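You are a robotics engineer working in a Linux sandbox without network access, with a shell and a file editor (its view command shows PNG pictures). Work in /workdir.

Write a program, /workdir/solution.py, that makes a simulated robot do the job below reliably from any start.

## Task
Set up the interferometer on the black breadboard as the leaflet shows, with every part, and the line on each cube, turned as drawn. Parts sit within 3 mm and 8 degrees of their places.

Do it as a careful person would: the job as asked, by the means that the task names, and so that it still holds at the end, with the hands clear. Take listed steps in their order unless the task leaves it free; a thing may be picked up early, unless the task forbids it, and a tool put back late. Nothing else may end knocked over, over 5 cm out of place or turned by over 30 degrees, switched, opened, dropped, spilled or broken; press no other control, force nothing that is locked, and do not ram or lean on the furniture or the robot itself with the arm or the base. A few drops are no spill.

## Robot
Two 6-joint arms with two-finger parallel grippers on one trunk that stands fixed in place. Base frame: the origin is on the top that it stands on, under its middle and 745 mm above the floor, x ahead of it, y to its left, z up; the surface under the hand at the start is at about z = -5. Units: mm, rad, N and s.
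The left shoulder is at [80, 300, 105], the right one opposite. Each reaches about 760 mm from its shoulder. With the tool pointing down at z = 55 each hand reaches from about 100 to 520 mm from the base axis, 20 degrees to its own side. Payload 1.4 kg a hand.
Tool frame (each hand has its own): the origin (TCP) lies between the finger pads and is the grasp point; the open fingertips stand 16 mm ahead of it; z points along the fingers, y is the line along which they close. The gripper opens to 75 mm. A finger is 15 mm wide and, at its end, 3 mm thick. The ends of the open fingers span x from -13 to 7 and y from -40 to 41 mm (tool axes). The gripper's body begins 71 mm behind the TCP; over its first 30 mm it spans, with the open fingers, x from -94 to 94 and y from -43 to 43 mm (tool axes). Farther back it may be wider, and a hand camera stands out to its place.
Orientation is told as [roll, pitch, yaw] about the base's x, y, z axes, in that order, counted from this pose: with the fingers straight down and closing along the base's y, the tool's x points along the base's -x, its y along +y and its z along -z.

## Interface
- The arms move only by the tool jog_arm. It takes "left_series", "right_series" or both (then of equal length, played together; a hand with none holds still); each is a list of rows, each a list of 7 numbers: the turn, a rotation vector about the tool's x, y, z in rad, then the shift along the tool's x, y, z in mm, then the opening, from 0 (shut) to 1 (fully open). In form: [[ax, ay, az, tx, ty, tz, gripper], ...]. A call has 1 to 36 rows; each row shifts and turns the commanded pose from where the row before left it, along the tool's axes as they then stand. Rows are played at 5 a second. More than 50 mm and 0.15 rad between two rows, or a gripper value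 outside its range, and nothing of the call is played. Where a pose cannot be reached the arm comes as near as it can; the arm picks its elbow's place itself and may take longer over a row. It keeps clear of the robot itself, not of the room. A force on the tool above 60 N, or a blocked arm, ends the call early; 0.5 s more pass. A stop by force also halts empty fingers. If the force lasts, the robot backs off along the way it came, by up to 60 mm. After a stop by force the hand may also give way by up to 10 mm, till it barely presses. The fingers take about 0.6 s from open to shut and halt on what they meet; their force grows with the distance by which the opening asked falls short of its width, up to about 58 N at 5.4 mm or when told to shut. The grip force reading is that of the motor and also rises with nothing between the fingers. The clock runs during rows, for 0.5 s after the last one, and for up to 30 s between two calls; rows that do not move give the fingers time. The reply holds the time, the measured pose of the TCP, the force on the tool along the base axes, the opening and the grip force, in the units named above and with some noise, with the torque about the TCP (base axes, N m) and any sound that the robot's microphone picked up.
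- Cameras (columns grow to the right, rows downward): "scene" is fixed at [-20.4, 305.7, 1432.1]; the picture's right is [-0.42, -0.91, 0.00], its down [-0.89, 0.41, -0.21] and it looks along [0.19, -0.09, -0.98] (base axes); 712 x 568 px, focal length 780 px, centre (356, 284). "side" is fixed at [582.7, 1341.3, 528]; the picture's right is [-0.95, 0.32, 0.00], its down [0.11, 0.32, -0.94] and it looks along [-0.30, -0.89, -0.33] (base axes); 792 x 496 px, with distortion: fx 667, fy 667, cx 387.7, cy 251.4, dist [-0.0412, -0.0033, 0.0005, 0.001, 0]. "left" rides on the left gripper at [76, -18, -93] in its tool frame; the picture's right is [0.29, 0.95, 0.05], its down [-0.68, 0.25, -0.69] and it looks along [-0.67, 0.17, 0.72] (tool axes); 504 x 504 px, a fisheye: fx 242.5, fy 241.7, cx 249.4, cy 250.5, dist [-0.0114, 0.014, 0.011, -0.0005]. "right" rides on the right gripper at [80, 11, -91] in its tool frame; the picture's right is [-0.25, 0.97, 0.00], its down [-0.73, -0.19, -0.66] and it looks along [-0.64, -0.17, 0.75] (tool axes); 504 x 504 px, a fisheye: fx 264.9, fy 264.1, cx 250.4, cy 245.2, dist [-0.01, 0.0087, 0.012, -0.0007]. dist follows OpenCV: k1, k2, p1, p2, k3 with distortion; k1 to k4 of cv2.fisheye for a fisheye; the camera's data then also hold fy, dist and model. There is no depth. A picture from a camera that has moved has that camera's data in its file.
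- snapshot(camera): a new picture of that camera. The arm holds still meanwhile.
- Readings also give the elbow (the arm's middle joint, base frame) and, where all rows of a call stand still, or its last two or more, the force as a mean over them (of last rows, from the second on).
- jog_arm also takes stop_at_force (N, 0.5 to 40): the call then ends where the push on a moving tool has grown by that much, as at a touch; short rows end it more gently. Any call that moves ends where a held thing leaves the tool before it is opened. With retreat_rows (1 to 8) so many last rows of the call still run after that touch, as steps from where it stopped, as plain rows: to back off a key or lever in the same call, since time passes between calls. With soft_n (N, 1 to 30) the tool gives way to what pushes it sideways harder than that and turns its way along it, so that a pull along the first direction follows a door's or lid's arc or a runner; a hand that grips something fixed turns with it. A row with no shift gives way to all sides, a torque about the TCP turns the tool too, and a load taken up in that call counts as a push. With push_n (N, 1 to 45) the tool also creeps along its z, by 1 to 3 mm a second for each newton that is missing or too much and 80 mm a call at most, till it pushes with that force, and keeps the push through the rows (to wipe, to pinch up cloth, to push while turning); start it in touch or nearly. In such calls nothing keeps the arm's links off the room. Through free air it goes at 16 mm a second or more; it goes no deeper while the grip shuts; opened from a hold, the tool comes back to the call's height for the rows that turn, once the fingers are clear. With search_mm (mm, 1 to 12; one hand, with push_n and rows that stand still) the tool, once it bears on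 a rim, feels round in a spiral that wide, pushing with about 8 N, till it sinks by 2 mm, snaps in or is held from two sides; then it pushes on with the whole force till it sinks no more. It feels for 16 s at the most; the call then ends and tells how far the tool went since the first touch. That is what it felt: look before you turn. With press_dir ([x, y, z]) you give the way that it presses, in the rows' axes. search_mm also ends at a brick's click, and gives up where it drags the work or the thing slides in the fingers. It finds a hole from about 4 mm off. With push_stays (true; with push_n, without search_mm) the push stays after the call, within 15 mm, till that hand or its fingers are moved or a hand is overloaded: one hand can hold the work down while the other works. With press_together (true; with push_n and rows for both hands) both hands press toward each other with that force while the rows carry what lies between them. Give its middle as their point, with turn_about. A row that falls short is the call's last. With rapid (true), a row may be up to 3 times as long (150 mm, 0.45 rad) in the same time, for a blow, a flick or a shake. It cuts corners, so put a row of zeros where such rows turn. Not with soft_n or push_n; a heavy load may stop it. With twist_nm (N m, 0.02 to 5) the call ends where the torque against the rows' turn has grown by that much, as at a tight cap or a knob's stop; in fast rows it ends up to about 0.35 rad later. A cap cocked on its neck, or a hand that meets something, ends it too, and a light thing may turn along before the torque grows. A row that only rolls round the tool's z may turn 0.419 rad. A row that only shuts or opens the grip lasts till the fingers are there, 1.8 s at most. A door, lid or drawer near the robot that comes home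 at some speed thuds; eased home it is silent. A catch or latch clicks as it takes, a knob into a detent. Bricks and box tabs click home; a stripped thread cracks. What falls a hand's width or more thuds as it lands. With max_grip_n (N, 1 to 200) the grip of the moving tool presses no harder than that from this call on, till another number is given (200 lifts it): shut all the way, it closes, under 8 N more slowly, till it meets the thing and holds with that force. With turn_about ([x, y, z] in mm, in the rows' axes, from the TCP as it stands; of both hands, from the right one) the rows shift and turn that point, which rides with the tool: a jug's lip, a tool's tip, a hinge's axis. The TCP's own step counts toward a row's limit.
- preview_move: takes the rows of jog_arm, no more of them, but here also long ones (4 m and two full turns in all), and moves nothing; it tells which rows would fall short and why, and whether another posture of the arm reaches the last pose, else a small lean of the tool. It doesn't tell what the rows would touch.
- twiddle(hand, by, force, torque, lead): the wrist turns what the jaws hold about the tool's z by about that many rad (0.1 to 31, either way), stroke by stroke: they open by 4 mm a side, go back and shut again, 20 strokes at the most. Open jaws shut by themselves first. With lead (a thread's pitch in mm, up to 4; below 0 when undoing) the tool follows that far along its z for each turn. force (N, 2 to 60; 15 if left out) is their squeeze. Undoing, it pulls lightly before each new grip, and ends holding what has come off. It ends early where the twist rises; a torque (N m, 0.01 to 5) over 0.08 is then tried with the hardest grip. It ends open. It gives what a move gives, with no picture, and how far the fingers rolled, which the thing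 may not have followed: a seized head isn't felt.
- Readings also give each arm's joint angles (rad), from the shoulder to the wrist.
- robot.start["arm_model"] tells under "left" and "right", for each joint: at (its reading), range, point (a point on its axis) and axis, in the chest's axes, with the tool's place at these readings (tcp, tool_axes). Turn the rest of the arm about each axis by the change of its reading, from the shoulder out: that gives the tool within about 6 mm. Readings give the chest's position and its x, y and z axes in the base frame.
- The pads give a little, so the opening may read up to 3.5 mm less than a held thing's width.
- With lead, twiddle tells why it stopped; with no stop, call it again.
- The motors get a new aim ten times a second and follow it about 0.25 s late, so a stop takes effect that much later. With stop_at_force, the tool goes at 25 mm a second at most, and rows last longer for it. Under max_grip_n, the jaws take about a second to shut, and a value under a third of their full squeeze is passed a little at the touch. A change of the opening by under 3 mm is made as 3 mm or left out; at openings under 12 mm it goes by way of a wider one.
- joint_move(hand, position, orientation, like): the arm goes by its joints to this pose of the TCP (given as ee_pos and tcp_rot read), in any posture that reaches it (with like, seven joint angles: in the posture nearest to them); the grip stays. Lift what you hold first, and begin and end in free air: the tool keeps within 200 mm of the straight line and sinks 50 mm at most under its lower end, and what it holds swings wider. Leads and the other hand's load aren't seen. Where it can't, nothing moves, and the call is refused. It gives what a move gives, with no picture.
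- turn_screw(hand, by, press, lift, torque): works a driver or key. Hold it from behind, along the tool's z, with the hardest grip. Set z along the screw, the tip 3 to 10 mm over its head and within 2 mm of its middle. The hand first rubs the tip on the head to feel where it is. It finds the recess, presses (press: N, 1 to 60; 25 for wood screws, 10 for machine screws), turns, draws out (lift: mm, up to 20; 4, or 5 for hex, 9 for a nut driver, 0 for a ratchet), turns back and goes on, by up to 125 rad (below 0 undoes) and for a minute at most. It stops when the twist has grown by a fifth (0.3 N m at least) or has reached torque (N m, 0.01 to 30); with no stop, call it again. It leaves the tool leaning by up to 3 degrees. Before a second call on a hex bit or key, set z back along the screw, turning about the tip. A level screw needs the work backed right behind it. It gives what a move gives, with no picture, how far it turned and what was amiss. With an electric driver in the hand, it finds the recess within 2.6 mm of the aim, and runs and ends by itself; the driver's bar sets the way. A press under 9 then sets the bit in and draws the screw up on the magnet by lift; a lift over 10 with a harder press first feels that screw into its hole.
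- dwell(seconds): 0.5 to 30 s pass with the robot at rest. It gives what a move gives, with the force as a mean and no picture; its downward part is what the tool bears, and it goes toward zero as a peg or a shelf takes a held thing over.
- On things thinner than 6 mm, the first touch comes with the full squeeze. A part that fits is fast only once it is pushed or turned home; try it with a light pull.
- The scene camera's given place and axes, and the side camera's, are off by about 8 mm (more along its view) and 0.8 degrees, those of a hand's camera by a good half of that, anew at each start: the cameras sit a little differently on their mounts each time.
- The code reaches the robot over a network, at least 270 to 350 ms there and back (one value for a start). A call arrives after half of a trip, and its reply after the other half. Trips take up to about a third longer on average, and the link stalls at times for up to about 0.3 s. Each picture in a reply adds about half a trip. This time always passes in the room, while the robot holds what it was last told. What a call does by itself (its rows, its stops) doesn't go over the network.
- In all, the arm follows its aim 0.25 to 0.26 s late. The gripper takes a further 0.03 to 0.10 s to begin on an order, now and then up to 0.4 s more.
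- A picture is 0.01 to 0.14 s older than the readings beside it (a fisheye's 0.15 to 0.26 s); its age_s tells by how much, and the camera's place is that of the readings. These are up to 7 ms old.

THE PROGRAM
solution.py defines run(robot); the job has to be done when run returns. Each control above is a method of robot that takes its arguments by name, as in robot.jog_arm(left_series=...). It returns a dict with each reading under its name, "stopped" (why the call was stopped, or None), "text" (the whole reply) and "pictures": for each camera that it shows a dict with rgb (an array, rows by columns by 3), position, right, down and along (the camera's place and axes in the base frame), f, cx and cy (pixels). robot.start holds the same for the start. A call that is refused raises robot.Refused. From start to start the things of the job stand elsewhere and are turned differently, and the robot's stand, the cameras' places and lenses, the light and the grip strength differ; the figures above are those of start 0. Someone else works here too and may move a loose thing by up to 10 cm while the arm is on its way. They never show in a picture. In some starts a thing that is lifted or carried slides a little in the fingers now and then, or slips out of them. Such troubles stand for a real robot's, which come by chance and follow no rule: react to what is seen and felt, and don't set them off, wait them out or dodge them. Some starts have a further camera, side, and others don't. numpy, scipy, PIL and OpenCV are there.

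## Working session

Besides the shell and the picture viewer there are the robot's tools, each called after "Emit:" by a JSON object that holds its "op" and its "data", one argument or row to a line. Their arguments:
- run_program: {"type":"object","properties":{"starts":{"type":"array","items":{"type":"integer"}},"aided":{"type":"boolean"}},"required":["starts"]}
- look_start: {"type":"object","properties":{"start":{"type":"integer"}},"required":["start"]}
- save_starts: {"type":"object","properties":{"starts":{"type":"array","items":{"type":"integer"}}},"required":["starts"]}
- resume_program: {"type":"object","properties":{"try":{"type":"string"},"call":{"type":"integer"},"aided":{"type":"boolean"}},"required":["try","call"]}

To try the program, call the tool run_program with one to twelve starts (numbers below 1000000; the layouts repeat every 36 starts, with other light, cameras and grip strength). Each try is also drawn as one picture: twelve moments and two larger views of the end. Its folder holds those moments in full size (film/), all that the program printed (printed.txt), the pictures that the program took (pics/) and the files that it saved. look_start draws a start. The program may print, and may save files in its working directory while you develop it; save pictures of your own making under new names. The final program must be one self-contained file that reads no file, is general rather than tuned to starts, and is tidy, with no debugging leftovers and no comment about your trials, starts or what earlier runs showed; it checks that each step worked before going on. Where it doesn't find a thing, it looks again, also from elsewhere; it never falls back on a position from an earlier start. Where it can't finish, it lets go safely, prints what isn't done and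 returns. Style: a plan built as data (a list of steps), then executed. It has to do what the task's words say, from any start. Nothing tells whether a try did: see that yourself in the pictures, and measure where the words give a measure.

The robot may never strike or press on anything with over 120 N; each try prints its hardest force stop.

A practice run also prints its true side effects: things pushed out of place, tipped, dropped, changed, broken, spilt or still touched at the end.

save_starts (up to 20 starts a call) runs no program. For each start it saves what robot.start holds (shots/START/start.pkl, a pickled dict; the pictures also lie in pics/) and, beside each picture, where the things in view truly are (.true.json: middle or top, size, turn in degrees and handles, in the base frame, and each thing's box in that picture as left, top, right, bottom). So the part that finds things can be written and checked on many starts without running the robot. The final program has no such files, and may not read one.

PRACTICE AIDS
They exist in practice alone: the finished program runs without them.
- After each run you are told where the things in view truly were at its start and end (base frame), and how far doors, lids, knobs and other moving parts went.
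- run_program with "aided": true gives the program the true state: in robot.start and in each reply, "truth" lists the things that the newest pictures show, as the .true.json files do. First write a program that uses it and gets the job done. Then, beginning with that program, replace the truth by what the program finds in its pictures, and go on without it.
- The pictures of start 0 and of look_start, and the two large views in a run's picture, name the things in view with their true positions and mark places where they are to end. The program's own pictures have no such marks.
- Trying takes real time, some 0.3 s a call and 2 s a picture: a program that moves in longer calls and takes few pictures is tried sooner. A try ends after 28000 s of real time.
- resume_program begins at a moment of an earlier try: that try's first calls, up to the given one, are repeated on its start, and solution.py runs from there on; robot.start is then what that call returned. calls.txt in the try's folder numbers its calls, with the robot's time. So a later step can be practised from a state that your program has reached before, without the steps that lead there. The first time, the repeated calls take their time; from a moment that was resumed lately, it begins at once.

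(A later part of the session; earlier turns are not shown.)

```bash
cd /workdir && cat src/c_kinematics.py src/c_kinematics_hand.py src/g_room.py src/h_arm.py
```

```text
# ---------------------------------------------------------------- kinematics

# The arm with all angles zero: upper arm upright, forearm and tool straight ahead.
SHOULDER, UPPER_ARM, FOREARM, WRIST = 20, 264, (245, 60), 74
WRIST_TO_TCP = np.array([44, 0, 166.2])
JOINT_AXES = np.array([EZ, EY, EY, EY, EZ, EX])
JOINT_POINTS = np.cumsum([[0, 0, 0], [SHOULDER, 0, 0], [0, 0, UPPER_ARM],
                          [FOREARM[0], 0, FOREARM[1]], [WRIST, 0, 0], [0, 0, 0]], axis=0)
TOOL_AT_ZERO = pose(EY * np.pi / 2, JOINT_POINTS[-1]) @ pose(at=WRIST_TO_TCP)
JOINT_LOW = np.array([-2.58, -0.85, -1.535, -1.535, -1.535, -2.059])
JOINT_HIGH = np.array([2.58, 2.059, 1.483, 1.535, 1.535, 2.059])
POINT_DOWN = spin(EY, np.pi)

# How far friction makes each joint trail its command, and its gear play.
DRAG = np.array([0.28, 0.66, 0.52, 0.53, 0.56, 0.38]) * DEG
PLAY = np.array([0.14, 0.04, 0.02, 0.03, 0.09, 0.04]) * DEG
# A joint that has less far to go is left where it is.
LEAST_TURN = np.array([0.03, 0.15, 0.15, 0.15, 0.15, 0.15]) * DEG
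# How far each joint gives for one N m.
GIVE = np.array([0, 0.06, 0.12, 0.06, 0.38, 0]) * DEG
# Covariance of a calibrated hand camera's pose, and of the scene camera's given pose.
ARM_NOISE = np.diag([0.09 * DEG] * 3 + [0.35] * 3) ** 2
SCENE_NOISE = np.diag([0.6 * DEG] * 3 + [7, 7, 14]) ** 2


def forward(q):
    """Tool pose in the frame of the arm's own foot."""
    T = np.eye(4)
    for i, (axis, point) in enumerate(zip(JOINT_AXES, JOINT_POINTS)):
        step = spin(axis, q[..., i])
        step[..., :3, 3] = point - step[..., :3, :3] @ point
        T = T @ step
    return T @ TOOL_AT_ZERO


def backward(T):
    """Joint angles for tool poses in the frame of the arm's foot; NaN beyond its reach."""
    wrist = apply(T, -WRIST_TO_TCP)
    swing = np.arctan2(wrist[..., 1], wrist[..., 0])
    R = spin(EZ, -swing) @ T
    yaw = np.arcsin(np.clip(R[..., 1, 2], -1, 1))
    pitch = np.arctan2(-R[..., 2, 2], R[..., 0, 2])
    out = norm(wrist[..., :2], axis=-1) - SHOULDER - WRIST * np.cos(pitch)
    up = wrist[..., 2] + WRIST * np.sin(pitch)
    a, b, c = UPPER_ARM, np.hypot(*FOREARM), np.hypot(out, up)
    with np.errstate(invalid="ignore"):
        shoulder = np.arctan2(out, up) - np.arccos((a * a + c * c - b * b) / (2 * a * c))
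        elbow = np.arcsin((a * a + b * b - c * c) / (2 * a * b)) + np.arctan2(*FOREARM[::-1])
    R = spin(EZ, -yaw) @ spin(EY, -pitch) @ R
    roll = np.arctan2(R[..., 2, 1], R[..., 1, 1])
    return np.stack([swing, shoulder, elbow, pitch - shoulder - elbow, yaw, roll], -1)


def joint_room(q):
    """Angle left to a joint limit, a stretched elbow or a wrist over the foot; negative if out of reach."""
    forearm = q[..., 1] + q[..., 2]
    out = (SHOULDER + UPPER_ARM * np.sin(q[..., 1]) + FOREARM[0] * np.cos(forearm) + FOREARM[1] * np.sin(forearm)
           + WRIST * np.cos(forearm + q[..., 3]))
    limits = np.minimum(q - JOINT_LOW, JOINT_HIGH - q).min(-1)
    return np.nan_to_num(np.min([limits, (q[..., 2] + 1.15) / 2, (out - 80) / 300], 0), nan=-1.0)


def sag(q):
    """How far each joint gives, unseen by its motor, under the weight of the links beyond it."""
    pitch, yaw = q[..., 1:4].sum(-1), q[..., 4]
    at_wrist = np.cos(pitch) * (1.1 + 0.95 * np.cos(yaw))
    at_elbow = at_wrist + 5.25 * np.cos(q[..., 1] + q[..., 2] - 0.24)
    at_shoulder = at_elbow + 8.5 * np.sin(q[..., 1])
    sideways = -0.96 * np.sin(pitch) * np.sin(yaw)
    return np.stack([0 * yaw, at_shoulder, at_elbow, at_wrist, sideways, 0 * yaw], -1) * GIVE


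class ArmModel:
    """Where tool and hand camera truly are for given joint angles."""

    # Spread of each error: foot tilt, foot shift, joint zeros, camera turn and camera shift.
    SPREAD = np.r_[np.array([0.4, 1.2]) * DEG, [0.7] * 3, np.array([1.2, 0.7, 1.2, 2.5, 2, 2.5]) * DEG,
                   [0.35 * DEG] * 3, [3.5, 3.5, 6]]

    def __init__(self, foot, mount):
        self.foot = np.asarray(foot, float)
        self.given_mount = mount
        self.set_errors(np.zeros(len(self.SPREAD)))

    def set_errors(self, errors):
        self.errors = errors
        self.base = pose([*errors[:2], 0], self.foot + errors[2:5])
        self.zeros = errors[5:11]
        self.mount = self.given_mount @ nudge(errors[11:])

    def tool(self, q):
        return self.base @ forward(q + self.zeros + sag(q))

    def angles(self, T):
        q = backward(inv(self.base) @ T) - self.zeros
        return q - sag(q - sag(q))


# Sections through a finger, in the tool frame: z, lowest and highest x, thickness.
FINGER = np.array([(15.5, -4, 7, 3), (0, -18, 9.5, 7), (-20, -38, 12.5, 12), (-32, -56, 14, 17),
                   (-52, -100, 17, 25), (-68, -100, 18, 25)])
FULL_OPENING = 75.5


def hand_hulls(opening):
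    """Corners of convex pieces that together cover the fingers and the gripper's body."""
    hulls = [grid((-94, 13), (-45, 45), (-85, -66)), grid((-75, -13), (-31, 31), (-150, -85))]
    for side in (-1, 1):
        sections = [grid((back, front), side * (opening / 2 + np.array([0, thick])), [z])
                    for z, back, front, thick in FINGER]
        hulls += [np.vstack(pair) for pair in zip(sections, sections[1:])]
    return hulls


def finger_points(opening):
    """Points on the inner faces of the fingers' ends."""
    return np.vstack([grid(np.linspace(*(np.interp(-z, -FINGER[:, 0], FINGER[:, i]) for i in (1, 2)), 9),
                           (-opening / 2, opening / 2), [z]) for z in np.arange(15.5, -40, -4)])


def hand_points(opening, mount):
    """Points that outline the fingers, the gripper's body and the camera on its mount."""
    points = [grid(np.linspace(-94, 13, 7), np.linspace(-45, 45, 6), [-67]),
              apply(mount, grid((-22, 0, 22), (-22, 0, 22), (-34, -12, 10))),
              np.linspace((13, 0, -100), mount[:3, 3], 5)]
    for z in (15.5, 10, 5, 0, -6, -13, -20, -25, -30, -35, -39, -44, -48, -52):
        back, front, thick = (np.interp(-z, -FINGER[:, 0], column) for column in FINGER.T[1:])
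        outer = opening / 2 + thick
        points += [grid((back, front), (-outer, outer), [z]), grid([back], (-opening / 2, opening / 2), [z])]
    return np.vstack(points)


def forearm_points(q):
    """Points under the forearm and the wrist's motor, in the frame of the arm's foot."""
    wrist = forward(q * [1, 1, 1, 1, 0, 0])
    forearm = forward(q * [1, 1, 1, 0, 0, 0])
    return np.concatenate([apply(wrist, grid((-142, -110), (-30, 30), (-134, -195))),
                           apply(forearm, grid([5], (-45, 45), (-240, -320, -400)))], -2)


# ---------------------------------------------------------------- obstacles

CELL, MAP_CORNER = 2.5, np.array([-300.0, -1100.0])
CELLS = np.float32(on_plane(np.stack(np.meshgrid(np.arange(480), np.arange(920)), -1) * CELL + MAP_CORNER))
PART_HEIGHT, CLUTTER_HEIGHT, HIGH_CLUTTER_HEIGHT, BULKY_HEIGHT = 108, 30, 55, 145
LEAFLET_DEPTH, LEAFLET_SLOPE = 200, 1.42
# Whatever stands this far beside and behind the board's middle may be another kit's leaflet.
FAR_CORNER = (485, 205)
# The camera mast and the arms' feet: x, y, radius and height.
ROBOT_PILLARS = [(0, 0, 55, 48), (0, 0, 32, 110), (0, 0, 25, 900), (60, 300, 48, 150), (60, -300, 48, 150)]


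def to_cells(points):
    return (points[..., :2] - MAP_CORNER) / CELL


def disc(radius):
    return cv2.getStructuringElement(cv2.MORPH_ELLIPSE, (2 * int(round(radius / CELL)) + 1,) * 2)


def raise_to(heights, outline, height):
    """Raise the cells under the outline's convex hull to at least this height."""
    corners = cv2.convexHull(np.int32(to_cells(outline).round().clip(0, np.array(heights.shape[::-1]) - 1)))
    x, y, w, h = cv2.boundingRect(corners)
    patch = cv2.fillConvexPoly(np.zeros((h, w), np.float32), corners - (x, y), float(height))
    np.maximum(heights[y:y + h, x:x + w], patch, out=heights[y:y + h, x:x + w])


def leaflet_heights(mask):
    """The leaflets, as ramps that rise from the straight near edges of wide patches in the mask."""
    heights = np.zeros(mask.shape, np.float32)
    wide = cv2.morphologyEx(np.uint8(mask), cv2.MORPH_OPEN, disc(50))
    near_edge = np.uint8(wide > np.roll(wide, 2, axis=1))
    segments = cv2.HoughLinesP(near_edge, 1, 0.25 * DEG, 40, minLineLength=100 / CELL, maxLineGap=60 / CELL)
    for ends in [] if segments is None else segments.reshape(-1, 2, 2) * CELL + MAP_CORNER:
        x, y = ends[1] - ends[0]
        edge = upright(on_plane(ends.mean(0)), wrap(np.arctan2(-x, y), np.pi))
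        if abs(yaw_of(edge)) < 35 * DEG:
            length = np.hypot(x, y) / 2
            left, right = (length + sample(np.float32(mask), to_cells(apply(edge, grid(
                [10], side * (length + np.arange(70)), [0])))).sum() for side in (1, -1))
            depth, along, _ = np.moveaxis(apply(inv(edge), CELLS), -1, 0)
            inside = (depth < LEAFLET_DEPTH) & (along > -right) & (along < left)
            heights = np.maximum(heights, inside * LEAFLET_SLOPE * depth)
    return heights


def backdrop(views, board, size, table):
    """Heights of whatever covers the table in overhead views: from the sure to the worst case."""
    pixels = [view.project(CELLS + EZ * table) for view in views]
    seen = np.any([sample(view.valid, at) > 0.5 for view, at in zip(views, pixels)], 0)
    covered = np.all([sample(view.bare_table, at) < 0.5 for view, at in zip(views, pixels)], 0)
    on_board = apply(inv(board), CELLS)[..., :2] / size
    covered &= np.any(np.abs(on_board) > np.add(BOARD_HALF, 8), -1)
    sure = leaflet_heights(covered & seen & (on_board[..., 1] > 130))
    far_corners = covered & (np.abs(size * on_board[..., 0]) > FAR_CORNER[0])
    sure[far_corners] = np.clip(LEAFLET_SLOPE * (size * on_board[far_corners, 1] - FAR_CORNER[1]), 0, 300)
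    sure[np.all(np.abs(on_board) < BOARD_HALF, -1)] = BOARD_THICK * size
    for x, y, radius, height in ROBOT_PILLARS:
        sure[norm(CELLS - np.float32([x, y, 0]), axis=-1) < radius] = height
    bulky = cv2.morphologyEx(np.uint8(covered), cv2.MORPH_OPEN, disc(21)) & (np.abs(on_board[..., 0]) > 440)
    likely = np.maximum(sure, CLUTTER_HEIGHT * covered)
    worst = np.max([sure, HIGH_CLUTTER_HEIGHT * covered, BULKY_HEIGHT * bulky], 0)
    solid = np.maximum(sure, seen * np.maximum(CLUTTER_HEIGHT * covered, BULKY_HEIGHT * bulky) - 6)
    return [np.float32(heights) for heights in (sure, likely, worst, worst, solid)]


def sight(eyes, points):
    """From 0 to 1, how good each line of sight is: steep enough, and clear of the robot's pillars."""
    rays = points - eyes
    quality = ramp(-unit(rays)[..., 2], 0.15, 0.6)
    for *place, radius, height in ROBOT_PILLARS:
        share = np.sum((np.float32(place) - eyes[..., :2]) * rays[..., :2], -1) / (np.sum(rays[..., :2] ** 2, -1) + 1)
        nearest = eyes + np.clip(share, 0, 1)[..., None] * rays
        quality = quality * ((norm(nearest[..., :2] - place, axis=-1) > radius + 8) | (nearest[..., 2] > min(height, 500)))
    return quality


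class Room:
    """Height maps of the obstacles, widened by growing margins."""

    MARGINS = (2.5, 5, 10, 22, 0)
    HEADROOMS = (0, 3, 6, 13, 0)
    PRICES = (1000, 4, 1, 0.25, 12)
    BLOCKED = 1000

    def __init__(self, table, backdrop, outlines=()):
        self.table = table
        things = np.zeros(CELLS.shape[:2], np.float32)
        for outline in outlines:
            raise_to(things, outline, outline[:, 2].max() - table + 1)
        widened = np.dstack([cv2.dilate(np.maximum(heights, things), disc(margin))
                             for heights, margin in zip(backdrop, self.MARGINS)])
        self.maps = widened + np.float32(self.HEADROOMS) * ((widened > 1.2 * BOARD_THICK) | (np.array(self.PRICES) < 2))

    def risk(self, points):
        """The price of nearness for each set of points; BLOCKED or more if they would touch."""
        heights = sample(self.maps, to_cells(points), cv2.INTER_NEAREST)
        return np.sqrt(np.sum(points[..., 2:] - self.table < heights, -2)) @ self.PRICES


# ---------------------------------------------------------------- arms

class Trouble(Exception):
    """Something didn't go as planned."""


class NoWay(Trouble):
    """A move was given up before it began."""


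class Lost(Trouble):
    """A part is no longer where it was believed to be."""


def effort(poses):
    """For each step along a series of poses, the share of one row's limit that it takes."""
    steps = nudge_of(inv(poses[:-1]) @ poses[1:])
    return np.maximum(norm(steps[:, :3], axis=1) / 0.145, norm(steps[:, 3:], axis=1) / 48)


def between(knots, at):
    """Linear interpolation between the rows of knots, at fractional row numbers."""
    return np.stack([np.interp(at, np.arange(len(knots)), column) for column in np.transpose(knots)], -1)


def eased(knots, pace=0.85):
    """A path through joint angles that starts and ends gently."""
    fine = between(knots, np.linspace(0, len(knots) - 1, 12 * len(knots) - 11))
    spent = np.r_[0, np.cumsum(effort(forward(fine)) + 1e-9)]
    count = int(spent[-1] / pace) + 3
    speed = np.minimum(np.minimum(np.arange(count), np.arange(count)[::-1]) + 1, 3)
    return between(fine, np.interp(np.cumsum(speed) / speed.sum() * spent[-1], spent, np.arange(len(fine))))


class Arm:
    """One arm: moves it along joint paths, allowing for friction, and takes its pictures."""

    def __init__(self, robot, hand):
        self.robot, self.hand = robot, hand
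        self.side = 1 if hand == "left" else -1
        self.foot, self.other_arm = shift(60, 300 * self.side, 105), (60, -270 * self.side)
        mount = inv(self.read_pose(robot.start)) @ camera_pose(robot.start["pictures"][hand])
        self.model = ArmModel(self.foot[:3, 3], mount)
        self.rest = np.array([95 * self.side, -14, -10, 72, 0, 0]) * DEG
        self.command = self.motors = self.read_motors(robot.start)
        self.slack, self.lead = np.zeros(6), np.zeros(6)
        self.asked_opening = self.opening = robot.start[hand + "_opening"]
        self.load = np.zeros((0, 3))
        self.first_view = self.view(robot.start["pictures"][hand])

    def read_pose(self, reply):
        turn = Rotation.from_euler("xyz", reply[self.hand + "_tcp_rot"]).as_rotvec()
        return pose(turn, reply[self.hand + "_ee_pos"]) @ POINT_DOWN

    def read_motors(self, reply):
        """The motor angles that best suit both the joint readings and the pose reading."""
        j = reply[self.hand + "_joint angles"]
        q = np.array([-self.side * j[0], j[1], j[3] - np.pi / 2, j[4],
                      self.side * (j[5] - np.pi / 2), -self.side * j[6]])
        trials = forward(q + 0.04 * DEG * np.vstack([np.zeros(6), np.eye(6)]))
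        gaps = nudge_of(inv(self.read_pose(reply)) @ self.foot @ trials) / np.repeat([0.06 * DEG, 0.3], 3)
        J = gaps[1:] - gaps[0]
        return q - 0.04 * DEG * np.linalg.solve(J @ J.T + np.eye(6), J @ gaps[0])

    @property
    def angles(self):
        return self.motors + self.slack

    @property
    def tool(self):
        return self.model.tool(self.angles)

    def rows(self, commands):
        """The series that takes the commanded pose through these joint angles, at the asked opening."""
        poses = forward(np.array([self.command, *commands]))
        grip = float(np.clip(self.asked_opening / FULL_OPENING, 0, 1))
        return {self.hand + "_series": [[*map(float, step), grip] for step in nudge_of(inv(poses[:-1]) @ poses[1:])]}

    def play(self, commands, **options):
        """Command these joint angles, one to a row; returns why the call ended early, if it did."""
        reply = self.robot.jog_arm(**self.rows(commands), **options)
        motors = self.read_motors(reply)
        self.slack = np.clip(self.slack - (motors - self.motors), -PLAY, PLAY)
        self.motors, self.opening = motors, reply[self.hand + "_opening"]
        ended = reply["stopped"] or ("out of reach" if "out of reach" in reply["text"] else None)
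        self.command = motors if ended else commands[-1]
        return ended

    def can_follow(self, path):
        """Whether the robot finds this path clear of itself."""
        rows = self.rows(path[::-(len(path) // 36 + 1)][::-1])
        return "would fall short" not in self.robot.preview_move(**rows)["text"]

    def follow(self, path):
        """Go through these joint angles, with the command leading each moving joint by its friction."""
        steps = np.diff([self.angles, *path], axis=0)
        limit = (DRAG + PLAY) * (np.abs(steps).sum(0) > LEAST_TURN)
        commands, self.lead = [self.command], self.command - self.angles
        for q, step in zip(path, steps):
            self.lead = np.clip(self.lead + 2 * limit * step / LEAST_TURN, -limit, limit)
            pieces = int(1.05 * effort(forward(np.array([commands[-1], q + self.lead])))[0]) + 1
            commands += list(np.linspace(commands[-1], q + self.lead, pieces + 1)[1:])
        commands = np.array(commands[1:] + commands[-1:])
        for chunk in np.array_split(commands, -(-len(commands) // 36)):
            ended = self.play(chunk)
            if ended:
                raise Trouble(f"the {self.hand} arm was stopped: {ended}")

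    def trim(self, share):
        """In free air, what remains between command and reading is an offset to allow for."""
        self.command = self.command + share * (self.angles + self.lead - self.command)

    def glide(self, T, stride=5):
        """Move the tool straight to T, by so many mm a row."""
        self.follow(self.straight(self.tool, T, stride))

    def straight(self, start, end, stride):
        way = nudge_of(inv(start) @ end)
        count = int(max(norm(way[3:]), 150 * norm(way[:3])) / stride) + 1
        path = self.model.angles(start @ nudge(np.outer(np.arange(1, count + 1) / count, way)))
        if joint_room(path).min() < min(joint_room(self.angles), 0) - 0.03:
            raise NoWay(f"the {self.hand} arm can't go straight there")
        return path

    def bringing(self, point, target):
        """The tool pose that brings a point of the tool to the target without turning the wrist sideways."""
        now, then = apply(inv(self.model.base), [apply(self.tool, point), target])
        swing = spin(EZ, np.arctan2(then[1], then[0]) - np.arctan2(now[1], now[0]))
        T = self.model.base @ swing @ inv(self.model.base) @ self.tool
        return pose(at=target - apply(T, point)) @ T

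    def come_down(self, point, target, within):
        """Lower a point of the tool to the target, again and again until it arrives near enough or is blocked."""
        heights = [0]
        for attempt in range(9):
            T = self.bringing(point, target)
            above = shift(z=9) @ T
            self.follow([*self.straight(self.tool, above, 5), *self.straight(above, T, 2)])
            gap = apply(self.tool, point) - target
            heights.append(gap[2])
            if min(heights[-2:]) > 6:
                return
            self.trim(0.7 if attempt < 2 else 0.45)
            if norm(gap / (within, within, 2.8)) < 1 + 0.1 * attempt:
                return

    def relax(self):
        """Stop pressing on whatever the tool touches."""
        self.play(np.linspace(self.command, self.motors, 4)[1:])

    def set_opening(self, opening, **options):
        self.asked_opening = min(opening, FULL_OPENING)
        self.play([self.command] * 3, **options)

    def risk(self, room, q, points=None):
        """The price of nearness to the room and the other arm; points in the tool frame stand for the hand."""
        if points is None:
            points = np.vstack([hand_points(max(self.opening, self.asked_opening), self.model.mount), self.load])
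        points = np.concatenate([apply(self.model.tool(q), points), apply(self.model.base, forearm_points(q))], -2)
        return room.risk(points) + 12 * ramp(norm(points[..., :2] - self.other_arm, axis=-1).min(-1), 85, 50)

    def raised(self, q, height):
        """Joint angles with the tool higher up, leaning outward no more than that takes."""
        T = self.model.tool(q)
        across = apply(spin(EZ, q[0]), EY)
        ways = self.model.angles(shift(z=height) @ about(T[:3, 3], spin(across, -np.arange(0, 50, 4) * DEG)) @ T)
        fit = joint_room(ways) > min(0.04, joint_room(q) - 1e-3)
        if fit.any():
            return ways[fit.argmax()]
        return q - np.eye(6)[1] * height / max(norm((T - self.foot)[:2, 3]), 300)

    def lifted(self, T, height):
        """A tool pose higher up: straight above, unless that is out of reach."""
        above = shift(z=height) @ T
        if joint_room(self.model.angles(above)) > -0.02:
            return above
        return self.model.tool(self.raised(self.model.angles(T), height))

    def rise(self, height):
        self.follow(eased(np.array([self.raised(self.angles, h) for h in np.linspace(0, height, 4)]), 0.2))

    def way_price(self, room, knots):
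        """The price of a path for its length and its risks. It may lead out of a tight spot, but into none."""
        steps = effort(self.model.tool(knots))
        path = between(knots, np.concatenate([i + spaced(0, 1, 0.4 / (n + 0.1)) for i, n in enumerate(steps)]))
        tools = self.model.tool(path)
        low = apply(tools, np.vstack([16 * EZ, self.load]))[1:, :, 2].min(1) < room.table + PART_HEIGHT + 10
        risk = self.risk(room, path) + Room.BLOCKED * (joint_room(path) < 0)
        risk[np.logical_and.accumulate(risk >= Room.BLOCKED)] /= 20
        return ((1 + 3 * risk[1:]) @ effort(tools) + 0.15 * low @ norm(np.diff(tools[:, :2, 3], axis=0), axis=1)
                + Room.BLOCKED * (risk.max() >= Room.BLOCKED))

    def ways(self, goal):
        """Families of paths to these joint angles, from the direct to the roundabout."""
        rises, falls = ([self.raised(q, height) for height in (0, 30, 60, 100, 140, 190)] for q in (self.angles, goal))
        for swing, bend in ((0.5, 0.5), (0.4, 1), (0.6, 0), (0, 1), (1, 0)):
            share = np.array([swing] + [bend] * 5)
            yield [rises[:up + 1] + [rises[up] + share * (falls[down] - rises[up])] + falls[down::-1]
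                   for up, down in itertools.product(range(6), repeat=2)]
        for postures in self.viewpoints[:120, 1:].reshape(3, -1, 5):
            yield [rises[:4] + [np.r_[self.angles[0], q], np.r_[goal[0], q]] + falls[3::-1] for q in postures]

    def travel(self, room, goal, onward=()):
        """Go to the joint angles by the least risky way over the obstacles, if it can go onward from there."""
        for ways in self.ways(goal):
            prices = [self.way_price(room, np.array(knots)) for knots in ways]
            path = eased(np.array(ways[np.argmin(prices)]))
            if min(prices) < Room.BLOCKED and self.can_follow([*path, *onward]):
                self.follow(path)
                self.trim(0.5)
                return
        raise NoWay(f"the {self.hand} arm has no clear way")

    @cached_property
    def viewpoints(self):
        """Many joint angles that hold the hand above the parts, looking down or ahead."""
        swing, radius, height, turn, lean, aside = np.random.default_rng(0).uniform(
            (-2.3, 80, 25, -1.7, -0.9, -0.5), (2.3, 560, 130, 1.7, 0.2, 0.5), (14000, 6)).T
        q = backward(spin(EZ, swing) @ shift(radius, 0, PART_HEIGHT + height - self.foot[2, 3])
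                     @ spin(EY, lean) @ spin(EX, aside) @ spin(EZ, turn) @ POINT_DOWN)
        return q[(joint_room(q) > 0.05) & (self.side * q[:, 0] > -1.4)]

    def would_see(self, q, points):
        """For each of these joint angles: which points the camera would show, and where it would be."""
        cameras = np.float32(self.model.tool(q) @ self.model.mount)
        eyes = cameras[:, None, :3, 3]
        pixels = self.first_view.lens.project((np.float32(points) - eyes) @ cameras[:, :3, :3])
        return sample(cv2.erode(self.first_view.valid, np.ones((49, 49))), pixels) > 0.9, eyes

    def view(self, picture, holding=False):
        """The picture with the hand masked out, unless it is of a part between the fingers."""
        hulls = [] if holding else hand_hulls(self.opening)
        return View(picture, self.tool @ self.model.mount, [apply(inv(self.model.mount), hull) for hull in hulls])

    def look(self, holding=False):
        return self.view(self.robot.snapshot(camera=self.hand)["pictures"][self.hand], holding)
```

```bash
cd /workdir && cat src/j_route.py src/k_carry.py src/l_plan.py
```

```text
# ---------------------------------------------------------------- choosing grips and ways

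# The gaps from an open finger to a standing part, to a fallen one, and to what a flat part lies on.
FINGER_GAP, TIGHT_GAP, SKIM = 8, 4.5, 0.8
# How high a part is lifted, and how high it waits over a berth's rim.
LIFT, HOVER = 42, 14
# A place to put a part: its pose there, how deep it sinks in, and the price of all that must follow.
Berth = namedtuple("Berth", "pose depth price")
# An arm with its tool's pose in a part's frame, the part's width there, the opening, and the whole way's price.
Grip = namedtuple("Grip", "arm tool width opening price")


def pinches_of(part):
    """The ways to pinch a part; one that has fallen may also be taken by its post, or else by its top and bottom."""
    shape = part.kind.shape
    if not part.fallen:
        return part.kind.pinches
    if not part.has_post:
        return part.kind.pinches + [Pinch(EZ, shape.high[2], shape.middle, 2)]
    level = np.cross(EZ, part.pose[2, :3])
    axes = [unit(level)] if norm(level) > 0.3 else [EX, EY]
    return part.kind.pinches + [Pinch(axis, 2 * POST_RADIUS, z * EZ, 9 - z / 9) for axis in axes for z in (9, 22, 36)]


def rough_pinches(part):
    """Pinches from all sides, in which a fallen part turns as it will."""
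    skin, pinches = part.kind.shape.skin, []
    pieces = [skin[skin[:, 2] > 46], skin[np.abs(skin[:, 2] - 22) < 10]] if part.has_post else [skin]
    for piece in pieces:
        for axis in spin(EZ, np.arange(0, 180, 20) * DEG)[:, :3, 0] @ part.pose[:3, :3]:
            pinches.append(Pinch(axis, 4 * (np.ptp(piece @ axis) // 4 + 2), (piece.min(0) + piece.max(0)) / 2, 0))
    return pinches


def grips_of(part, size, pinches):
    """Tool poses in a part's frame, each with the part's width there, the opening to come with, and a price."""
    shape, columns = part.kind.shape, []
    floor = apply(part.pose, size * np.vstack(shape.outlines))[:, 2].min()
    leans = range(-180, 180, 6) if part.fallen else range(-90, 91, 6)
    flip, lean, back = (grid((0, 180), leans, (2, 8, 13)) * (DEG, DEG, 1)).T
    for pinch in pinches:
        width = size * pinch.width
        opening = min(width + 2 * (TIGHT_GAP if part.fallen else FINGER_GAP), FULL_OPENING)
        across = pose(Rotation.align_vectors(pinch.axis, EY)[0].as_rotvec(), size * np.array(pinch.centre))
        tools = across @ spin(EZ, flip) @ POINT_DOWN @ spin(EY, lean) @ shift(z=-back)
        lowest = apply(part.pose @ tools, finger_points(opening + 6))[..., 2].min(1)
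        rise = np.clip(floor + SKIM - lowest, 0, 9) * (lean_of(part.pose @ tools) > 120 * DEG)
        tools = pose(at=np.outer(rise, part.pose[2, :3])) @ tools
        prices = pinch.price + np.minimum((lean + 0.2) ** 2 + 3 * np.maximum(lean, 0), 4) + (back / 8) ** 5 + rise / 2
        free = shape.distance(apply(tools, finger_points(width + 3)) / size).min(1) > 0
        columns.append((tools[free], np.full(free.sum(), width), np.full(free.sum(), opening), prices[free]))
    return [np.concatenate(column) for column in zip(*columns)]


def reach_prices(arm, room, berths, tools, openings):
    """For each berth and grip: the price of having the opened hand there and lifting it, or infinity."""
    poses, depths, _ = (np.array(column) for column in zip(*berths))
    prices = np.full((len(poses), len(tools)), np.inf)
    for opening in np.unique(openings):
        hand = hand_points(opening, arm.model.mount)
        over_table = [poses[:, 2, :3] @ apply(tools, corner).T + poses[:, 2, 3:] > room.table
                      for corner in hand[ConvexHull(hand).vertices]]
        pairs = np.argwhere(np.all(over_table, 0) & (openings == opening))
        for i, j in (pairs[n:n + 3000].T for n in range(0, len(pairs), 3000)):
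            T = poses[i] @ tools[j]
            q = arm.model.angles(T)
            spare = np.minimum(joint_room(q), joint_room(arm.model.angles(shift(z=depths[i] + HOVER) @ T)))
            fit = spare > 0.008
            if fit.any():
                prices[i[fit], j[fit]] = arm.risk(room, q[fit], hand) + 0.1 / spare[fit]
    return np.where(prices < Room.BLOCKED, prices, np.inf)


def present_berth(bench, part):
    """Where a part is now; out of a stand or a holder, its whole lift has to be straight."""
    sunk = not part.fallen and (part.kind.name in STAND_FLOORS or bench.holder_gap(part) < 10)
    return Berth(part.pose, sunk * (LIFT - HOVER), 0)


def taking_price(bench, part):
    """The price of the easiest grip on a part, within bounds."""
    tools, _, openings, prices = grips_of(part, bench.size, pinches_of(part))
    room, here = bench.room(without=part), [present_berth(bench, part)]
    return min(np.min(prices + reach_prices(arm, room, here, tools, openings), initial=60) for arm in bench.arms)


class Route:
    """The cheapest ways of a part to one of some seats: straight, or by berths where it is gripped anew.

    A fallen part that has no such way is to be taken anyhow and laid down in the open.
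    """

    def __init__(self, bench, part, seats):
        self.bench, self.part, self.seats = bench, part, seats
        self.arms, self.room = bench.arms, bench.room(without=part)
        self.use(pinches_of(part))
        self.weigh(self.seats)
        if np.min(self.taking + self.held) > np.min(self.taking + self.prices) + 5:
            self.allow_detours()
        self.anyhow = part.fallen and np.min(self.taking + self.held) > 120
        if self.anyhow:
            self.use(rough_pinches(part))
            shape, upside_down = part.kind.shape, lean_of(part.pose) >= 150 * DEG
            berths = self.lying_berths(np.array([*shape.lying_poses, *(shape.tipping_poses if upside_down else [])]), 3)
            self.seats = [berth._replace(price=0) for berth in berths if lean_of(berth.pose) < 150 * DEG]
            self.weigh(self.seats + [berth for berth in berths if lean_of(berth.pose) >= 150 * DEG])

    def use(self, pinches):
        """Price the taking of the part by each arm and grip; one that has failed before costs more."""
        self.tools, self.widths, self.openings, self.prices = grips_of(self.part, self.bench.size, pinches)
        self.taking = self.reach([present_berth(self.bench, self.part)])[:, 0]
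        for T in self.bench.failed_grips:
            gaps = nudge_of(inv(T) @ self.part.pose @ self.tools) / np.repeat([0.5, 30], 3)
            self.taking += 25 * ramp(norm(gaps, axis=1), 1, 0)

    def lying_berths(self, poses, count):
        places = [berth for berth in self.bench.free_berths(self.part, self.room) if not berth.depth][:count]
        return [Berth(berth.pose @ shift(z=1) @ turn, 0, berth.price + 4)
                for turn in lying_turns(poses, self.bench.size, 30) for berth in places]

    def allow_detours(self):
        free = self.bench.free_berths(self.part, self.room)
        berths = [berth._replace(pose=berth.pose @ turn) for turn in standing_turns(self.part.kind, 30) for berth in free]
        if self.part.fallen:
            berths += self.lying_berths(self.part.kind.shape.lying_poses, 12)
        self.weigh(self.seats + berths)

    def reach(self, berths):
        return np.array([reach_prices(arm, self.room, berths, self.tools, self.openings) for arm in self.arms])

    def weigh(self, berths):
        """Price the rest of the way from each of these berths, and from each arm's hold by each grip."""
        prices, reach = np.array([berth.price for berth in berths]), self.reach(berths)
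        self.berths, self.onward = berths, np.where(prices > 0, np.inf, 0)
        for _ in range(5):
            self.held = self.prices + np.min(reach + self.onward[:, None], 1)
            self.onward = np.where(prices > 0, prices + np.min(reach + self.held[:, None], (0, 2)), 0)

    def best_grips(self):
        """The grips for the part where it is now: the cheapest first, and no two nearly alike."""
        prices, grips = self.taking + self.held, []
        while prices.min() < np.inf:
            arm, best = np.unravel_index(prices.argmin(), prices.shape)
            grips.append(Grip(self.arms[arm], self.tools[best], self.widths[best], self.openings[best], prices.min()))
            prices[arm, max(best - 8, 0):best + 9] = np.inf
        return grips

    def best_berths(self, grip, tool):
        """The berths for the part, the cheapest first, when a grip has come out with the tool at this pose."""
        reach = reach_prices(grip.arm, self.room, self.berths, np.array([grip.tool, tool]), grip.opening)
        prices = np.minimum(self.onward, 500) + reach.min(1)
        return [self.berths[i] for i in np.argsort(prices) if prices[i] < np.inf]


# ---------------------------------------------------------------- carrying a part

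GRIP_FORCE = 45
# Where a post is aimed in each try to get it in: away from the camera, and sideways. Other parts need less.
AIMS = np.array([(-0.7, 0), (-2.7, 0), (1.2, 0), (-4.8, 0), (-0.7, -1.6), (-0.7, 1.6), (3, 0), (-6.8, 0), (0, 0),
                 (-2.9, -1.9), (-2.9, 1.9), (1.5, -1.9), (1.5, 1.9), (5, 0), (-0.7, -3.4), (-0.7, 3.4)])


def down_of(tool):
    """The turn about the tool's y from its z to the way that things slide between its fingers."""
    return np.arctan2(-tool[2, 0], -tool[2, 2])


class Carry:
    """One part is taken by one hand and put into a berth."""

    def __init__(self, bench, route, grip):
        self.bench, self.route, self.part, self.size = bench, route, route.part, bench.size
        self.grip, self.arm, self.tool, self.width = grip, grip.arm, grip.tool, grip.width
        self.kind, self.name = self.part.kind, self.part.kind.name
        self.down = down_of(self.part.pose @ self.tool)

    @property
    def held(self):
        """The part's pose while it is in the hand."""
        return self.arm.tool @ inv(self.tool)

    def locate(self, view, reach):
        """Measure the part where it is believed to be."""
        found = Part(self.kind, fit_near(self.kind, self.size, [view], self.part.pose, reach))
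        log("look", self.bench.presence(found, [view]), inv(self.part.pose) @ found.pose)
        if self.bench.presence(found, [view]) < 1:
            raise Lost(f"the {self.name} isn't where it was expected")
        self.part.pose = found.pose

    def approach(self):
        """Bring the open hand over the part; tells whether it had a way there."""
        arm, room = self.arm, self.bench.room()
        self.bench.park(room, but=arm)
        goal = arm.model.angles(self.part.pose @ self.tool)
        arm.asked_opening = self.grip.opening
        try:
            arm.travel(room, arm.raised(goal, 55), onward=[goal])
        except NoWay:
            return False
        return True

    def take(self):
        arm, part = self.arm, self.part
        self.locate(arm.look(), 6)
        goal = part.pose @ self.tool
        above = arm.lifted(goal, LIFT)
        self.bench.failed_grips.append(goal)
        arm.follow([*arm.straight(arm.tool, above, 8), *arm.straight(above, goal, 4)])
        log("down", inv(goal) @ arm.tool)
        gap = (inv(goal) @ arm.tool)[:3, 3]
        if norm(gap / (2, 0.8, 2)) > 1 and norm(gap) < 14:
            arm.trim(0.7)
            arm.come_down(np.zeros(3), goal[:3, 3], 1)
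        if norm((arm.tool - goal)[:3, 3]) > 6:
            raise Trouble(f"something is in the way of the hand at the {self.name}")
        arm.set_opening(0, max_grip_n=GRIP_FORCE)
        log("closed", arm.opening - self.width, inv(goal) @ arm.tool)
        if self.route.anyhow:
            self.width = arm.opening
        if not max(self.width - 4.5, 1) < arm.opening < self.width + 2.5:
            raise Lost(f"the fingers didn't close on the {self.name}")
        self.bench.failed_grips.pop()
        self.tool = inv(part.pose) @ arm.tool @ shift(y=(inv(arm.tool) @ goal)[1, 3])
        arm.glide(arm.lifted(arm.tool, LIFT))
        self.check_hold(1)

    def check_grip(self):
        if self.arm.opening < max(self.width - 5, 1):
            raise Lost(f"the {self.name} has slipped out of the fingers")

    def check_hold(self, leeway):
        """Measure how the part sits in the fingers; returns the view."""
        arm = self.arm
        self.check_grip()
        view, down = arm.look(holding=True), down_of(arm.tool)
        downs = np.linspace(down, self.down, 1 + int(abs(down - self.down) / 0.3))
        T = fit_held(self.kind, self.size, view.at(arm.model.mount), inv(self.tool), downs, leeway)
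        log("held", [10 * outline_match(self.kind.shape, self.size, x, [view.at(arm.model.mount)]) for x in (inv(self.tool), T)], T @ self.tool, (arm.tool @ T - self.held)[:3, 3])
        self.tool, self.down = inv(T), down
        arm.load = apply(T, self.size * np.vstack(self.kind.shape.outlines)[::3])
        return view

    def hover(self, berth, aim):
        """Bring the part over the berth and measure it there; returns the target as the arm reckons it."""
        arm, over = self.arm, shift(z=berth.depth + HOVER) @ berth.pose
        if norm((self.held - over)[:3, 3]) > 15 or norm(turn_of(inv(self.held) @ over)) > 0.2:
            arm.travel(self.route.room, arm.model.angles(over @ self.tool), [arm.model.angles(berth.pose @ self.tool)])
        view = self.check_hold(0.1)
        away = unit((over - view.T)[:3, 3] * (1, 1, 0))
        return pose(at=aim @ np.array([away, np.cross(EZ, away)])) @ inv(self.bench.drift(view)) @ berth.pose

    def insert(self, target, rim):
        """Lower the part's foot past the rim to the target; tells whether it went all the way."""
        arm, foot, place = self.arm, inv(self.tool)[:3, 3], target[:3, 3].copy()
        arm.glide(shift(z=rim + 11) @ target @ self.tool)
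        arm.come_down(foot, place + (rim + 2.5) * EZ, 0.55 if rim else 3)
        log("over", (self.held - target)[:3, 3] - rim * EZ, turn_of(self.held @ inv(target)) / DEG)
        for height in np.unique(np.maximum([rim - 7, rim - 15, -3], -3))[::-1]:
            arm.glide(arm.bringing(foot, place + height * EZ), 2)
            offset = self.held[:3, 3] - place
            log("lower", height, offset)
            if offset[2] > max(height + 4.5, 0.38 * rim, rim - 12) or norm(offset[:2]) > 5:
                return not rim
            place[:2] += offset[:2]
        return True

    def put(self, berth):
        """Try to get the part into a berth; tells whether it is in."""
        for aim in AIMS * (1 if self.part.has_post else 0.5):
            target = self.hover(berth, aim)
            if self.insert(target, berth.depth):
                return True
            log("MISS")
            self.arm.relax()
            self.arm.glide(shift(z=berth.depth + HOVER - (self.held - target)[2, 3]) @ self.arm.tool)
        return False

    def deliver(self):
        """Put the part into the best berth that takes it, or else back where it was."""
        refused = []
        for _ in range(6):
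            berths = [berth for berth in self.route.best_berths(self.grip, self.tool)
                      if all(norm((berth.pose - other.pose)[:3, 3]) > 1 for other in refused)]
            for berth in berths[:1]:
                log("berth", berth.price, berth.depth)
                try:
                    if self.put(berth):
                        self.part.pose = berth.pose
                        return
                except Trouble as trouble:
                    self.check_grip()
                    print(f"While carrying the {self.name}: {trouble}.")
                refused.append(berth)
            self.route.allow_detours()
        self.bench.failed_grips.append(self.part.pose @ self.grip.tool)
        self.put(present_berth(self.bench, self.part))
        raise Trouble(f"there is no place to put the {self.name}")

    def let_go(self):
        arm = self.arm
        arm.relax()
        arm.set_opening(self.grip.opening)
        arm.load = np.zeros((0, 3))
        if arm.tool[2, 3] < self.bench.table + PART_HEIGHT + 20:
            arm.rise(50)

    def complete(self):
        """With the hand over the part: take it, deliver it and see that it stays."""
        try:
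            self.take()
            self.deliver()
        finally:
            self.let_go()
        view = self.arm.look()
        self.locate(view.at(self.bench.drift(view) @ view.T), 3)


# ---------------------------------------------------------------- the job

# A part's place on the board and its turn, in degrees, in the leaflet's plan; and the part that carries it.
Step = namedtuple("Step", "name x y turn base", defaults=[None])
PLAN = [
    Step("platform", -25, -75, 0),
    Step("platform", 100, 12.5, 0),
    Step("plate holder", 37.5, 12.5, 0),
    Step("trap", 100, 75, -90),
    Step("screen", 162.5, 12.5, 0),
    Step("lens", -87.5, -75, 0),
    Step("laser", -150, -75, 0),
    Step("mirror", 100, -75, 135),
    Step("mirror", -25, 12.5, -45),
    Step("plate", 37.5, 12.5, 0, "plate holder"),
    Step("cube", 100, 12.5, 0, "platform"),
    Step("cube", -25, -75, 0, "platform"),
]
# The heights over the board of floor and rim of what takes a part.
SOCKETS = {None: (HOLDER_FLOOR, HOLDER_TOP), "platform": (61.3, 67), "plate holder": (54, 64.9)}
# How far from its seat, in mm and rad, a part may be measured.
SEATED_WITHIN, TURNED_WITHIN = 2.5, 5 * DEG
# How often a step is tried, and how often it may turn out that no hand can get at its part.
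TRIES, SETBACKS = 11, 3
# What is to be done next: its aim, the parts that may serve with their urgencies, and where one is to go.
Errand = namedtuple("Errand", "aim parts seats")


class Job:
    """Works through the plan, judging each step by where the parts are measured to be."""

    def __init__(self, robot):
        self.bench = Bench(robot)
        self.tries, self.setbacks = Counter(), Counter()

    def seat(self, step):
        """The berth that a step fills; None while the part that is to carry it is missing."""
        bench = self.bench
        T = bench.board @ upright(bench.size * np.array([step.x, step.y, 0]), step.turn * DEG)
        if step.base:
            base = self.seated(Step(step.base, step.x, step.y, 0))
            if not base:
                return None
            T = T @ spin(EZ, wrap(yaw_of(base.pose) - yaw_of(T), base.kind.period))
        floor, rim = bench.size * np.array(SOCKETS[step.base])
        return Berth(T @ shift(z=floor), rim - floor, 0)

    def seated(self, step):
        """The part that sits as this step asks, if any."""
        for part in self.bench.parts:
            if part.kind.name == step.name and self.seat(step):
                gap = inv(self.seat(step).pose) @ part.pose
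                centre = self.bench.size * np.array(part.kind.mark.centre)
                turn = max(lean_of(gap), abs(wrap(yaw_of(gap), part.kind.period)))
                if norm(apply(gap, centre) - centre) < SEATED_WITHIN and turn < TURNED_WITHIN:
                    return part
        return None

    def loose(self, step):
        """The parts that could serve for a step."""
        used = [self.seated(other) for other in PLAN if other.name == step.name]
        return [part for part in self.bench.parts if part.kind.name == step.name and part not in used]

    def with_posts(self):
        """The bench as it will be when all posts are in."""
        bench = copy.copy(self.bench)
        bench.parts = [Part(KINDS[step.name], self.seat(step).pose) for step in PLAN if not step.base]
        return bench

    def urgency(self, part):
        """From 0 to 1: how much a part is in the way of the posts, or in danger of being walled in by them."""
        harder = taking_price(self.with_posts(), part) - taking_price(self.bench, part)
        return max(ramp(self.bench.holder_gap(part), 85, 0), ramp(harder, 4, 24))

    def crowding(self, step, parts):
        """From 0 to 1: how near to a step's place a part of another kind waits."""
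        gaps = [norm(self.bench.on_board(part.pose)[:2, 3] - (step.x, step.y)) for part in parts if part.kind.name != step.name]
        return ramp(min(gaps, default=85), 85, 0)

    def waiting_places(self, part):
        """Berths on the table from which a part can well be taken when all posts are in."""
        later = self.with_posts()
        berths = [Berth(berth.pose @ turn, 0, 0) for berth in self.bench.free_berths(part, self.bench.room(without=part))[:8]
                  for turn in standing_turns(part.kind, 45)]
        return sorted(berths, key=lambda berth: taking_price(later, Part(part.kind, berth.pose)))[:8]

    def is_hopeless(self, aim):
        return self.tries[aim] >= TRIES or self.setbacks[aim] >= SETBACKS

    def next_errand(self):
        """The first open step, unless another is urgent; all posts come before what they carry."""
        steps = [step for step in PLAN if self.seat(step) and not self.seated(step) and not self.is_hopeless(step)]
        if not steps:
            return None
        urgency = {part: self.urgency(part) for part in {part for step in PLAN for part in self.loose(step)}}
        step = min(steps, key=lambda step: (
            bool(step.base), self.setbacks[step],
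            self.crowding(step, urgency) - max(map(urgency.get, self.loose(step)), default=0)))
        for part in urgency:
            if not (step.base or part.has_post or self.tries[part]) and urgency[part] > 0.5:
                return Errand(part, {part: 0}, self.waiting_places(part))
        seat, turns = self.seat(step), spin(EZ, np.arange(0, 6.28, KINDS[step.name].period))
        return Errand(step, {part: urgency[part] for part in self.loose(step)},
                      [seat._replace(pose=seat.pose @ turn) for turn in turns])

    def begin_carry(self, errand):
        """Bring a hand over a part for this errand, by the cheapest route that it can start on."""
        routes = [Route(self.bench, part, errand.seats) for part in errand.parts]
        choices = [(grip.price - 20 * errand.parts[route.part], route, grip) for route in routes for grip in route.best_grips()]
        for _, route, grip in sorted(choices, key=lambda choice: choice[0])[:12]:
            carry = Carry(self.bench, route, grip)
            log("==", route.part.kind.name + "!" * int(route.anyhow), grip.arm.hand, grip.price, grip.width, np.arctan2(grip.tool[2, 0], -grip.tool[2, 2]) / DEG, grip.tool[2, 3], route.part.pose[:3, 3])
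            if carry.approach():
                return carry
        raise NoWay("no hand can get at the part" if routes else "a part hasn't been found")

    def attempt(self, errand):
        """Carry a part to one of the errand's seats, or to a berth on the way there."""
        self.tries[errand.aim] += 1
        carry = None
        try:
            carry = self.begin_carry(errand)
            carry.complete()
            if not carry.part.fallen:
                return
        except Trouble as trouble:
            print(f"Setback: {trouble}.")
            self.setbacks[errand.aim] += not carry
            if isinstance(trouble, NoWay) and errand.parts and not carry and self.setbacks[errand.aim] == 1:
                return
        self.bench.look_again([carry.part] if carry else list(errand.parts))

    def work(self):
        bench = self.bench
        bench.fold_arms()
        bench.calibrate()
        try:
            bench.find_parts()
            while self.next_errand():
                while errand := self.next_errand():
                    self.attempt(errand)
                bench.look_again()
        finally:
            bench.park(bench.room())


def run(robot):
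    job = Job(robot)
    try:
        job.work()
    except (Trouble, robot.Refused) as trouble:
        print(f"Giving up: {trouble}.")
    undone = [f"the {step.name} at ({step.x}, {step.y})" for step in PLAN if not job.seated(step)]
    print("Not done: " + ", ".join(undone) + "." if undone else "All parts are seated as drawn.")
```

```bash
cd /workdir && cat t69.py t60.py devtail.py recorder.py brief.sh st.py; ls runs | tail -20
```

```text
from st import *
from t70 import tp
b=state('025_start52',511)
for p in b.parts:
    if p.kind.name=='mirror' and p.pose[0,3]<50:
        T=p.pose;u=unit((b.arms[1].foot-T)[:3,3]*(1,1,0))
        for d in (-10,0,5,10,15):
            p.pose=pose(at=u*d)@T;print(d,[round(tp(b,p,*a)) for a in ((42,.03),(42,.005),(28,.005),(18,.005))])
import pickle,sys,numpy as np
L=pickle.load(open(f'runs/{sys.argv[1]}/log.pkl','rb'))
for i in range(int(sys.argv[2]),int(sys.argv[3])):
    n,k,r=L[i]
    if n=='snapshot': continue
    h='left' if 'left_series' in k else 'right'
    t=r['text']
    if n=='preview_move': print(i,n,len(k[h+'_series']),t[:330].replace('\n',' '))
    else: print(i,n,len(k[h+'_series']),r[h+'_ee_pos'],r[h+'_joint angles'],r['stopped'],[l[:260] for l in t.split('\n') if 'reach' in l])


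import time,traceback,sys,resource
np.set_printoptions(precision=2,suppress=True,linewidth=190)
def show(T): x=nudge_of(T);return np.r_[x[:3]/DEG,x[3:]]
ROB=[None];DUMP=[];LOG=[];_print=print
SEARCH=[]
def log(*a):
    if a[0]=='search': b=a[1];SEARCH.append(dict(i=len(ROB[0].log)-1,views=[(v.index,v.T,v.covered) for v in b.views],over=[(v.index,v.T,()) for v in b.overviews],parts=[(p.kind.name,p.pose) for p in b.parts],cells=np.packbits(a[2]),arms=[x.hand for x in b.arms]));return
    def f(x):
        if isinstance(x,str): return x
        x=np.asarray(x,float)
        if x.shape==(4,4): x=show(x)
        return '['+' '.join(f'{v:.1f}' for v in x)+']' if x.size>1 else f'{x.item():.2f}'
    LOG.append(' '.join([str(len(ROB[0].log)-1),*map(f,a)]));open('log.txt','a').write(LOG[-1]+'\n')
def print(*a): log('!!',*a)
def pics_of(views):
    return [(v.index,v.T) for v in views]
_init=View.__init__
def _vi(s,*a): _init(s,*a);s.index=len(ROB[0].log)-1;s.covered=a[2] if len(a)>2 else ()
View.__init__=_vi
def dumping(name):
    old=globals()[name]
    def f(kind,size,views,*a):
        r=old(kind,size,views,*a);DUMP.append(dict(f=name,i=len(ROB[0].log)-1,kind=kind.name,size=size,views=[(v.index,v.T,v.covered) for v in (views if isinstance(views,list) else [views])],args=a,fit=r,board=JOB[0].bench.board,tools={x.hand:x.tool for x in JOB[0].bench.arms}));return r
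    globals()[name]=f
for _n in ('fit_held','fit_near','fit_tumbled'): dumping(_n)
JOB=[None];_ji=Job.__init__
def _j(s,r): JOB[0]=s;_ji(s,r)
Job.__init__=_j
_run=run
def run(robot):
    ROB[0]=robot=Rec(robot)
    try: _run(robot)
    except Exception: print(traceback.format_exc())
    b=JOB[0].bench
    pickle.dump(dict(dump=DUMP,search=SEARCH,board=b.board,size=b.size,scene=b.scene_pose,errors={a.hand:a.model.errors for a in b.arms},parts=[(p.kind.name,p.pose) for p in b.parts]),open('dump.pkl','wb'))
    log('cpu',time.process_time(),'MB',resource.getrusage(0).ru_maxrss/1e3)
    robot.save();_print(LOG[-2][:200],LOG[-1])
import pickle
class Rec:
    def __init__(s,robot):
        s.r=robot;s.start=robot.start;s.Refused=robot.Refused;s.log=[('start',{},robot.start)]
    def __getattr__(s,n):
        def f(**k):
            r=getattr(s.r,n)(**k);s.log.append((n,k,r));return r
        return f
    def save(s): pickle.dump(s.log,open('log.pkl','wb'))
#!/bin/bash
for d in "$@"; do echo "--- $d"; grep -E '==|MISS|!!|cpu|Error|Trouble|NoWay' runs/$d/log.txt | awk '{ if ($2=="MISS") {m++} else { if (m) printf " MISSx" m; m=0; if ($2=="==") {sub(/\[.*/,""); n=split($0,w," "); printf " | %s %s%s %s %s/%d", w[1], w[3], (n>8?"-h":""), substr(w[n-4],1,1), w[n-3], w[n-1]} else printf "\n%s\n", substr($0,1,150)} }' | grep -v '^$' | uniq -c | sed 's/^ *1 //'; done
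# rebuild the bench as it was at a search of a run
from dev import *
class R0:
    Refused=Exception
def state(run,i,L=None,D=None):
    L=L or pickle.load(open(f'runs/{run}/log.pkl','rb'));D=D or pickle.load(open(f'runs/{run}/dump.pkl','rb'))
    S=[s for s in D['search'] if s['i']<=i][-1];r=R0();r.start=L[0][2];b=Bench(r)
    def V(j,T,cov):
        P=L[j][2]['pictures'];v=View(P['scene'] if j==0 else list(P.values())[0],T,cov);v.index=j;return v
    b.arms=[a for a in b.arms if a.hand in S['arms']]
    for a in b.arms: a.model.set_errors(D['errors'][a.hand])
    b.scene_pose=D['scene'];b.overviews=[V(*x) for x in S['over']];b.overviews[1:-1]=[V(3,D['scene'],())]*(S['over'][-1][0]>3);b.views=[V(*x) for x in S['views']];b.set_board(D['board'],D['size'])
    b.parts=[Part(KINDS[k],T) for k,T in S['parts']];b.cells=np.unpackbits(S['cells']).reshape(CELLS.shape[:2])>0;b.L=L;b.D=D;b.i=S['i']
    return b
def rawview(v,c,w=110,n=220):
    z=unit(c-v.T[:3,3]);x=unit(np.cross(z,EZ));y=np.cross(z,x);g=(np.arange(n)-n/2+.5)*w/n
    return v.project(c+g[None,:,None]*x+g[:,None,None]*y)
def topmap(h,scale=2.5):
    im=(np.dstack(h)*scale).clip(0,255).astype(np.uint8);return im
def orient(im): return np.ascontiguousarray(im.transpose(1,0,2)[::-1,::-1])
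022_start47
022_start50
022_start51
022_start63
023_start36
023_start38
023_start39
023_start68
024_start40
024_start41
024_start42
024_start45
025_start46
025_start49
025_start52
025_start53
026_start49
026_start52
026_start54
026_start55
```

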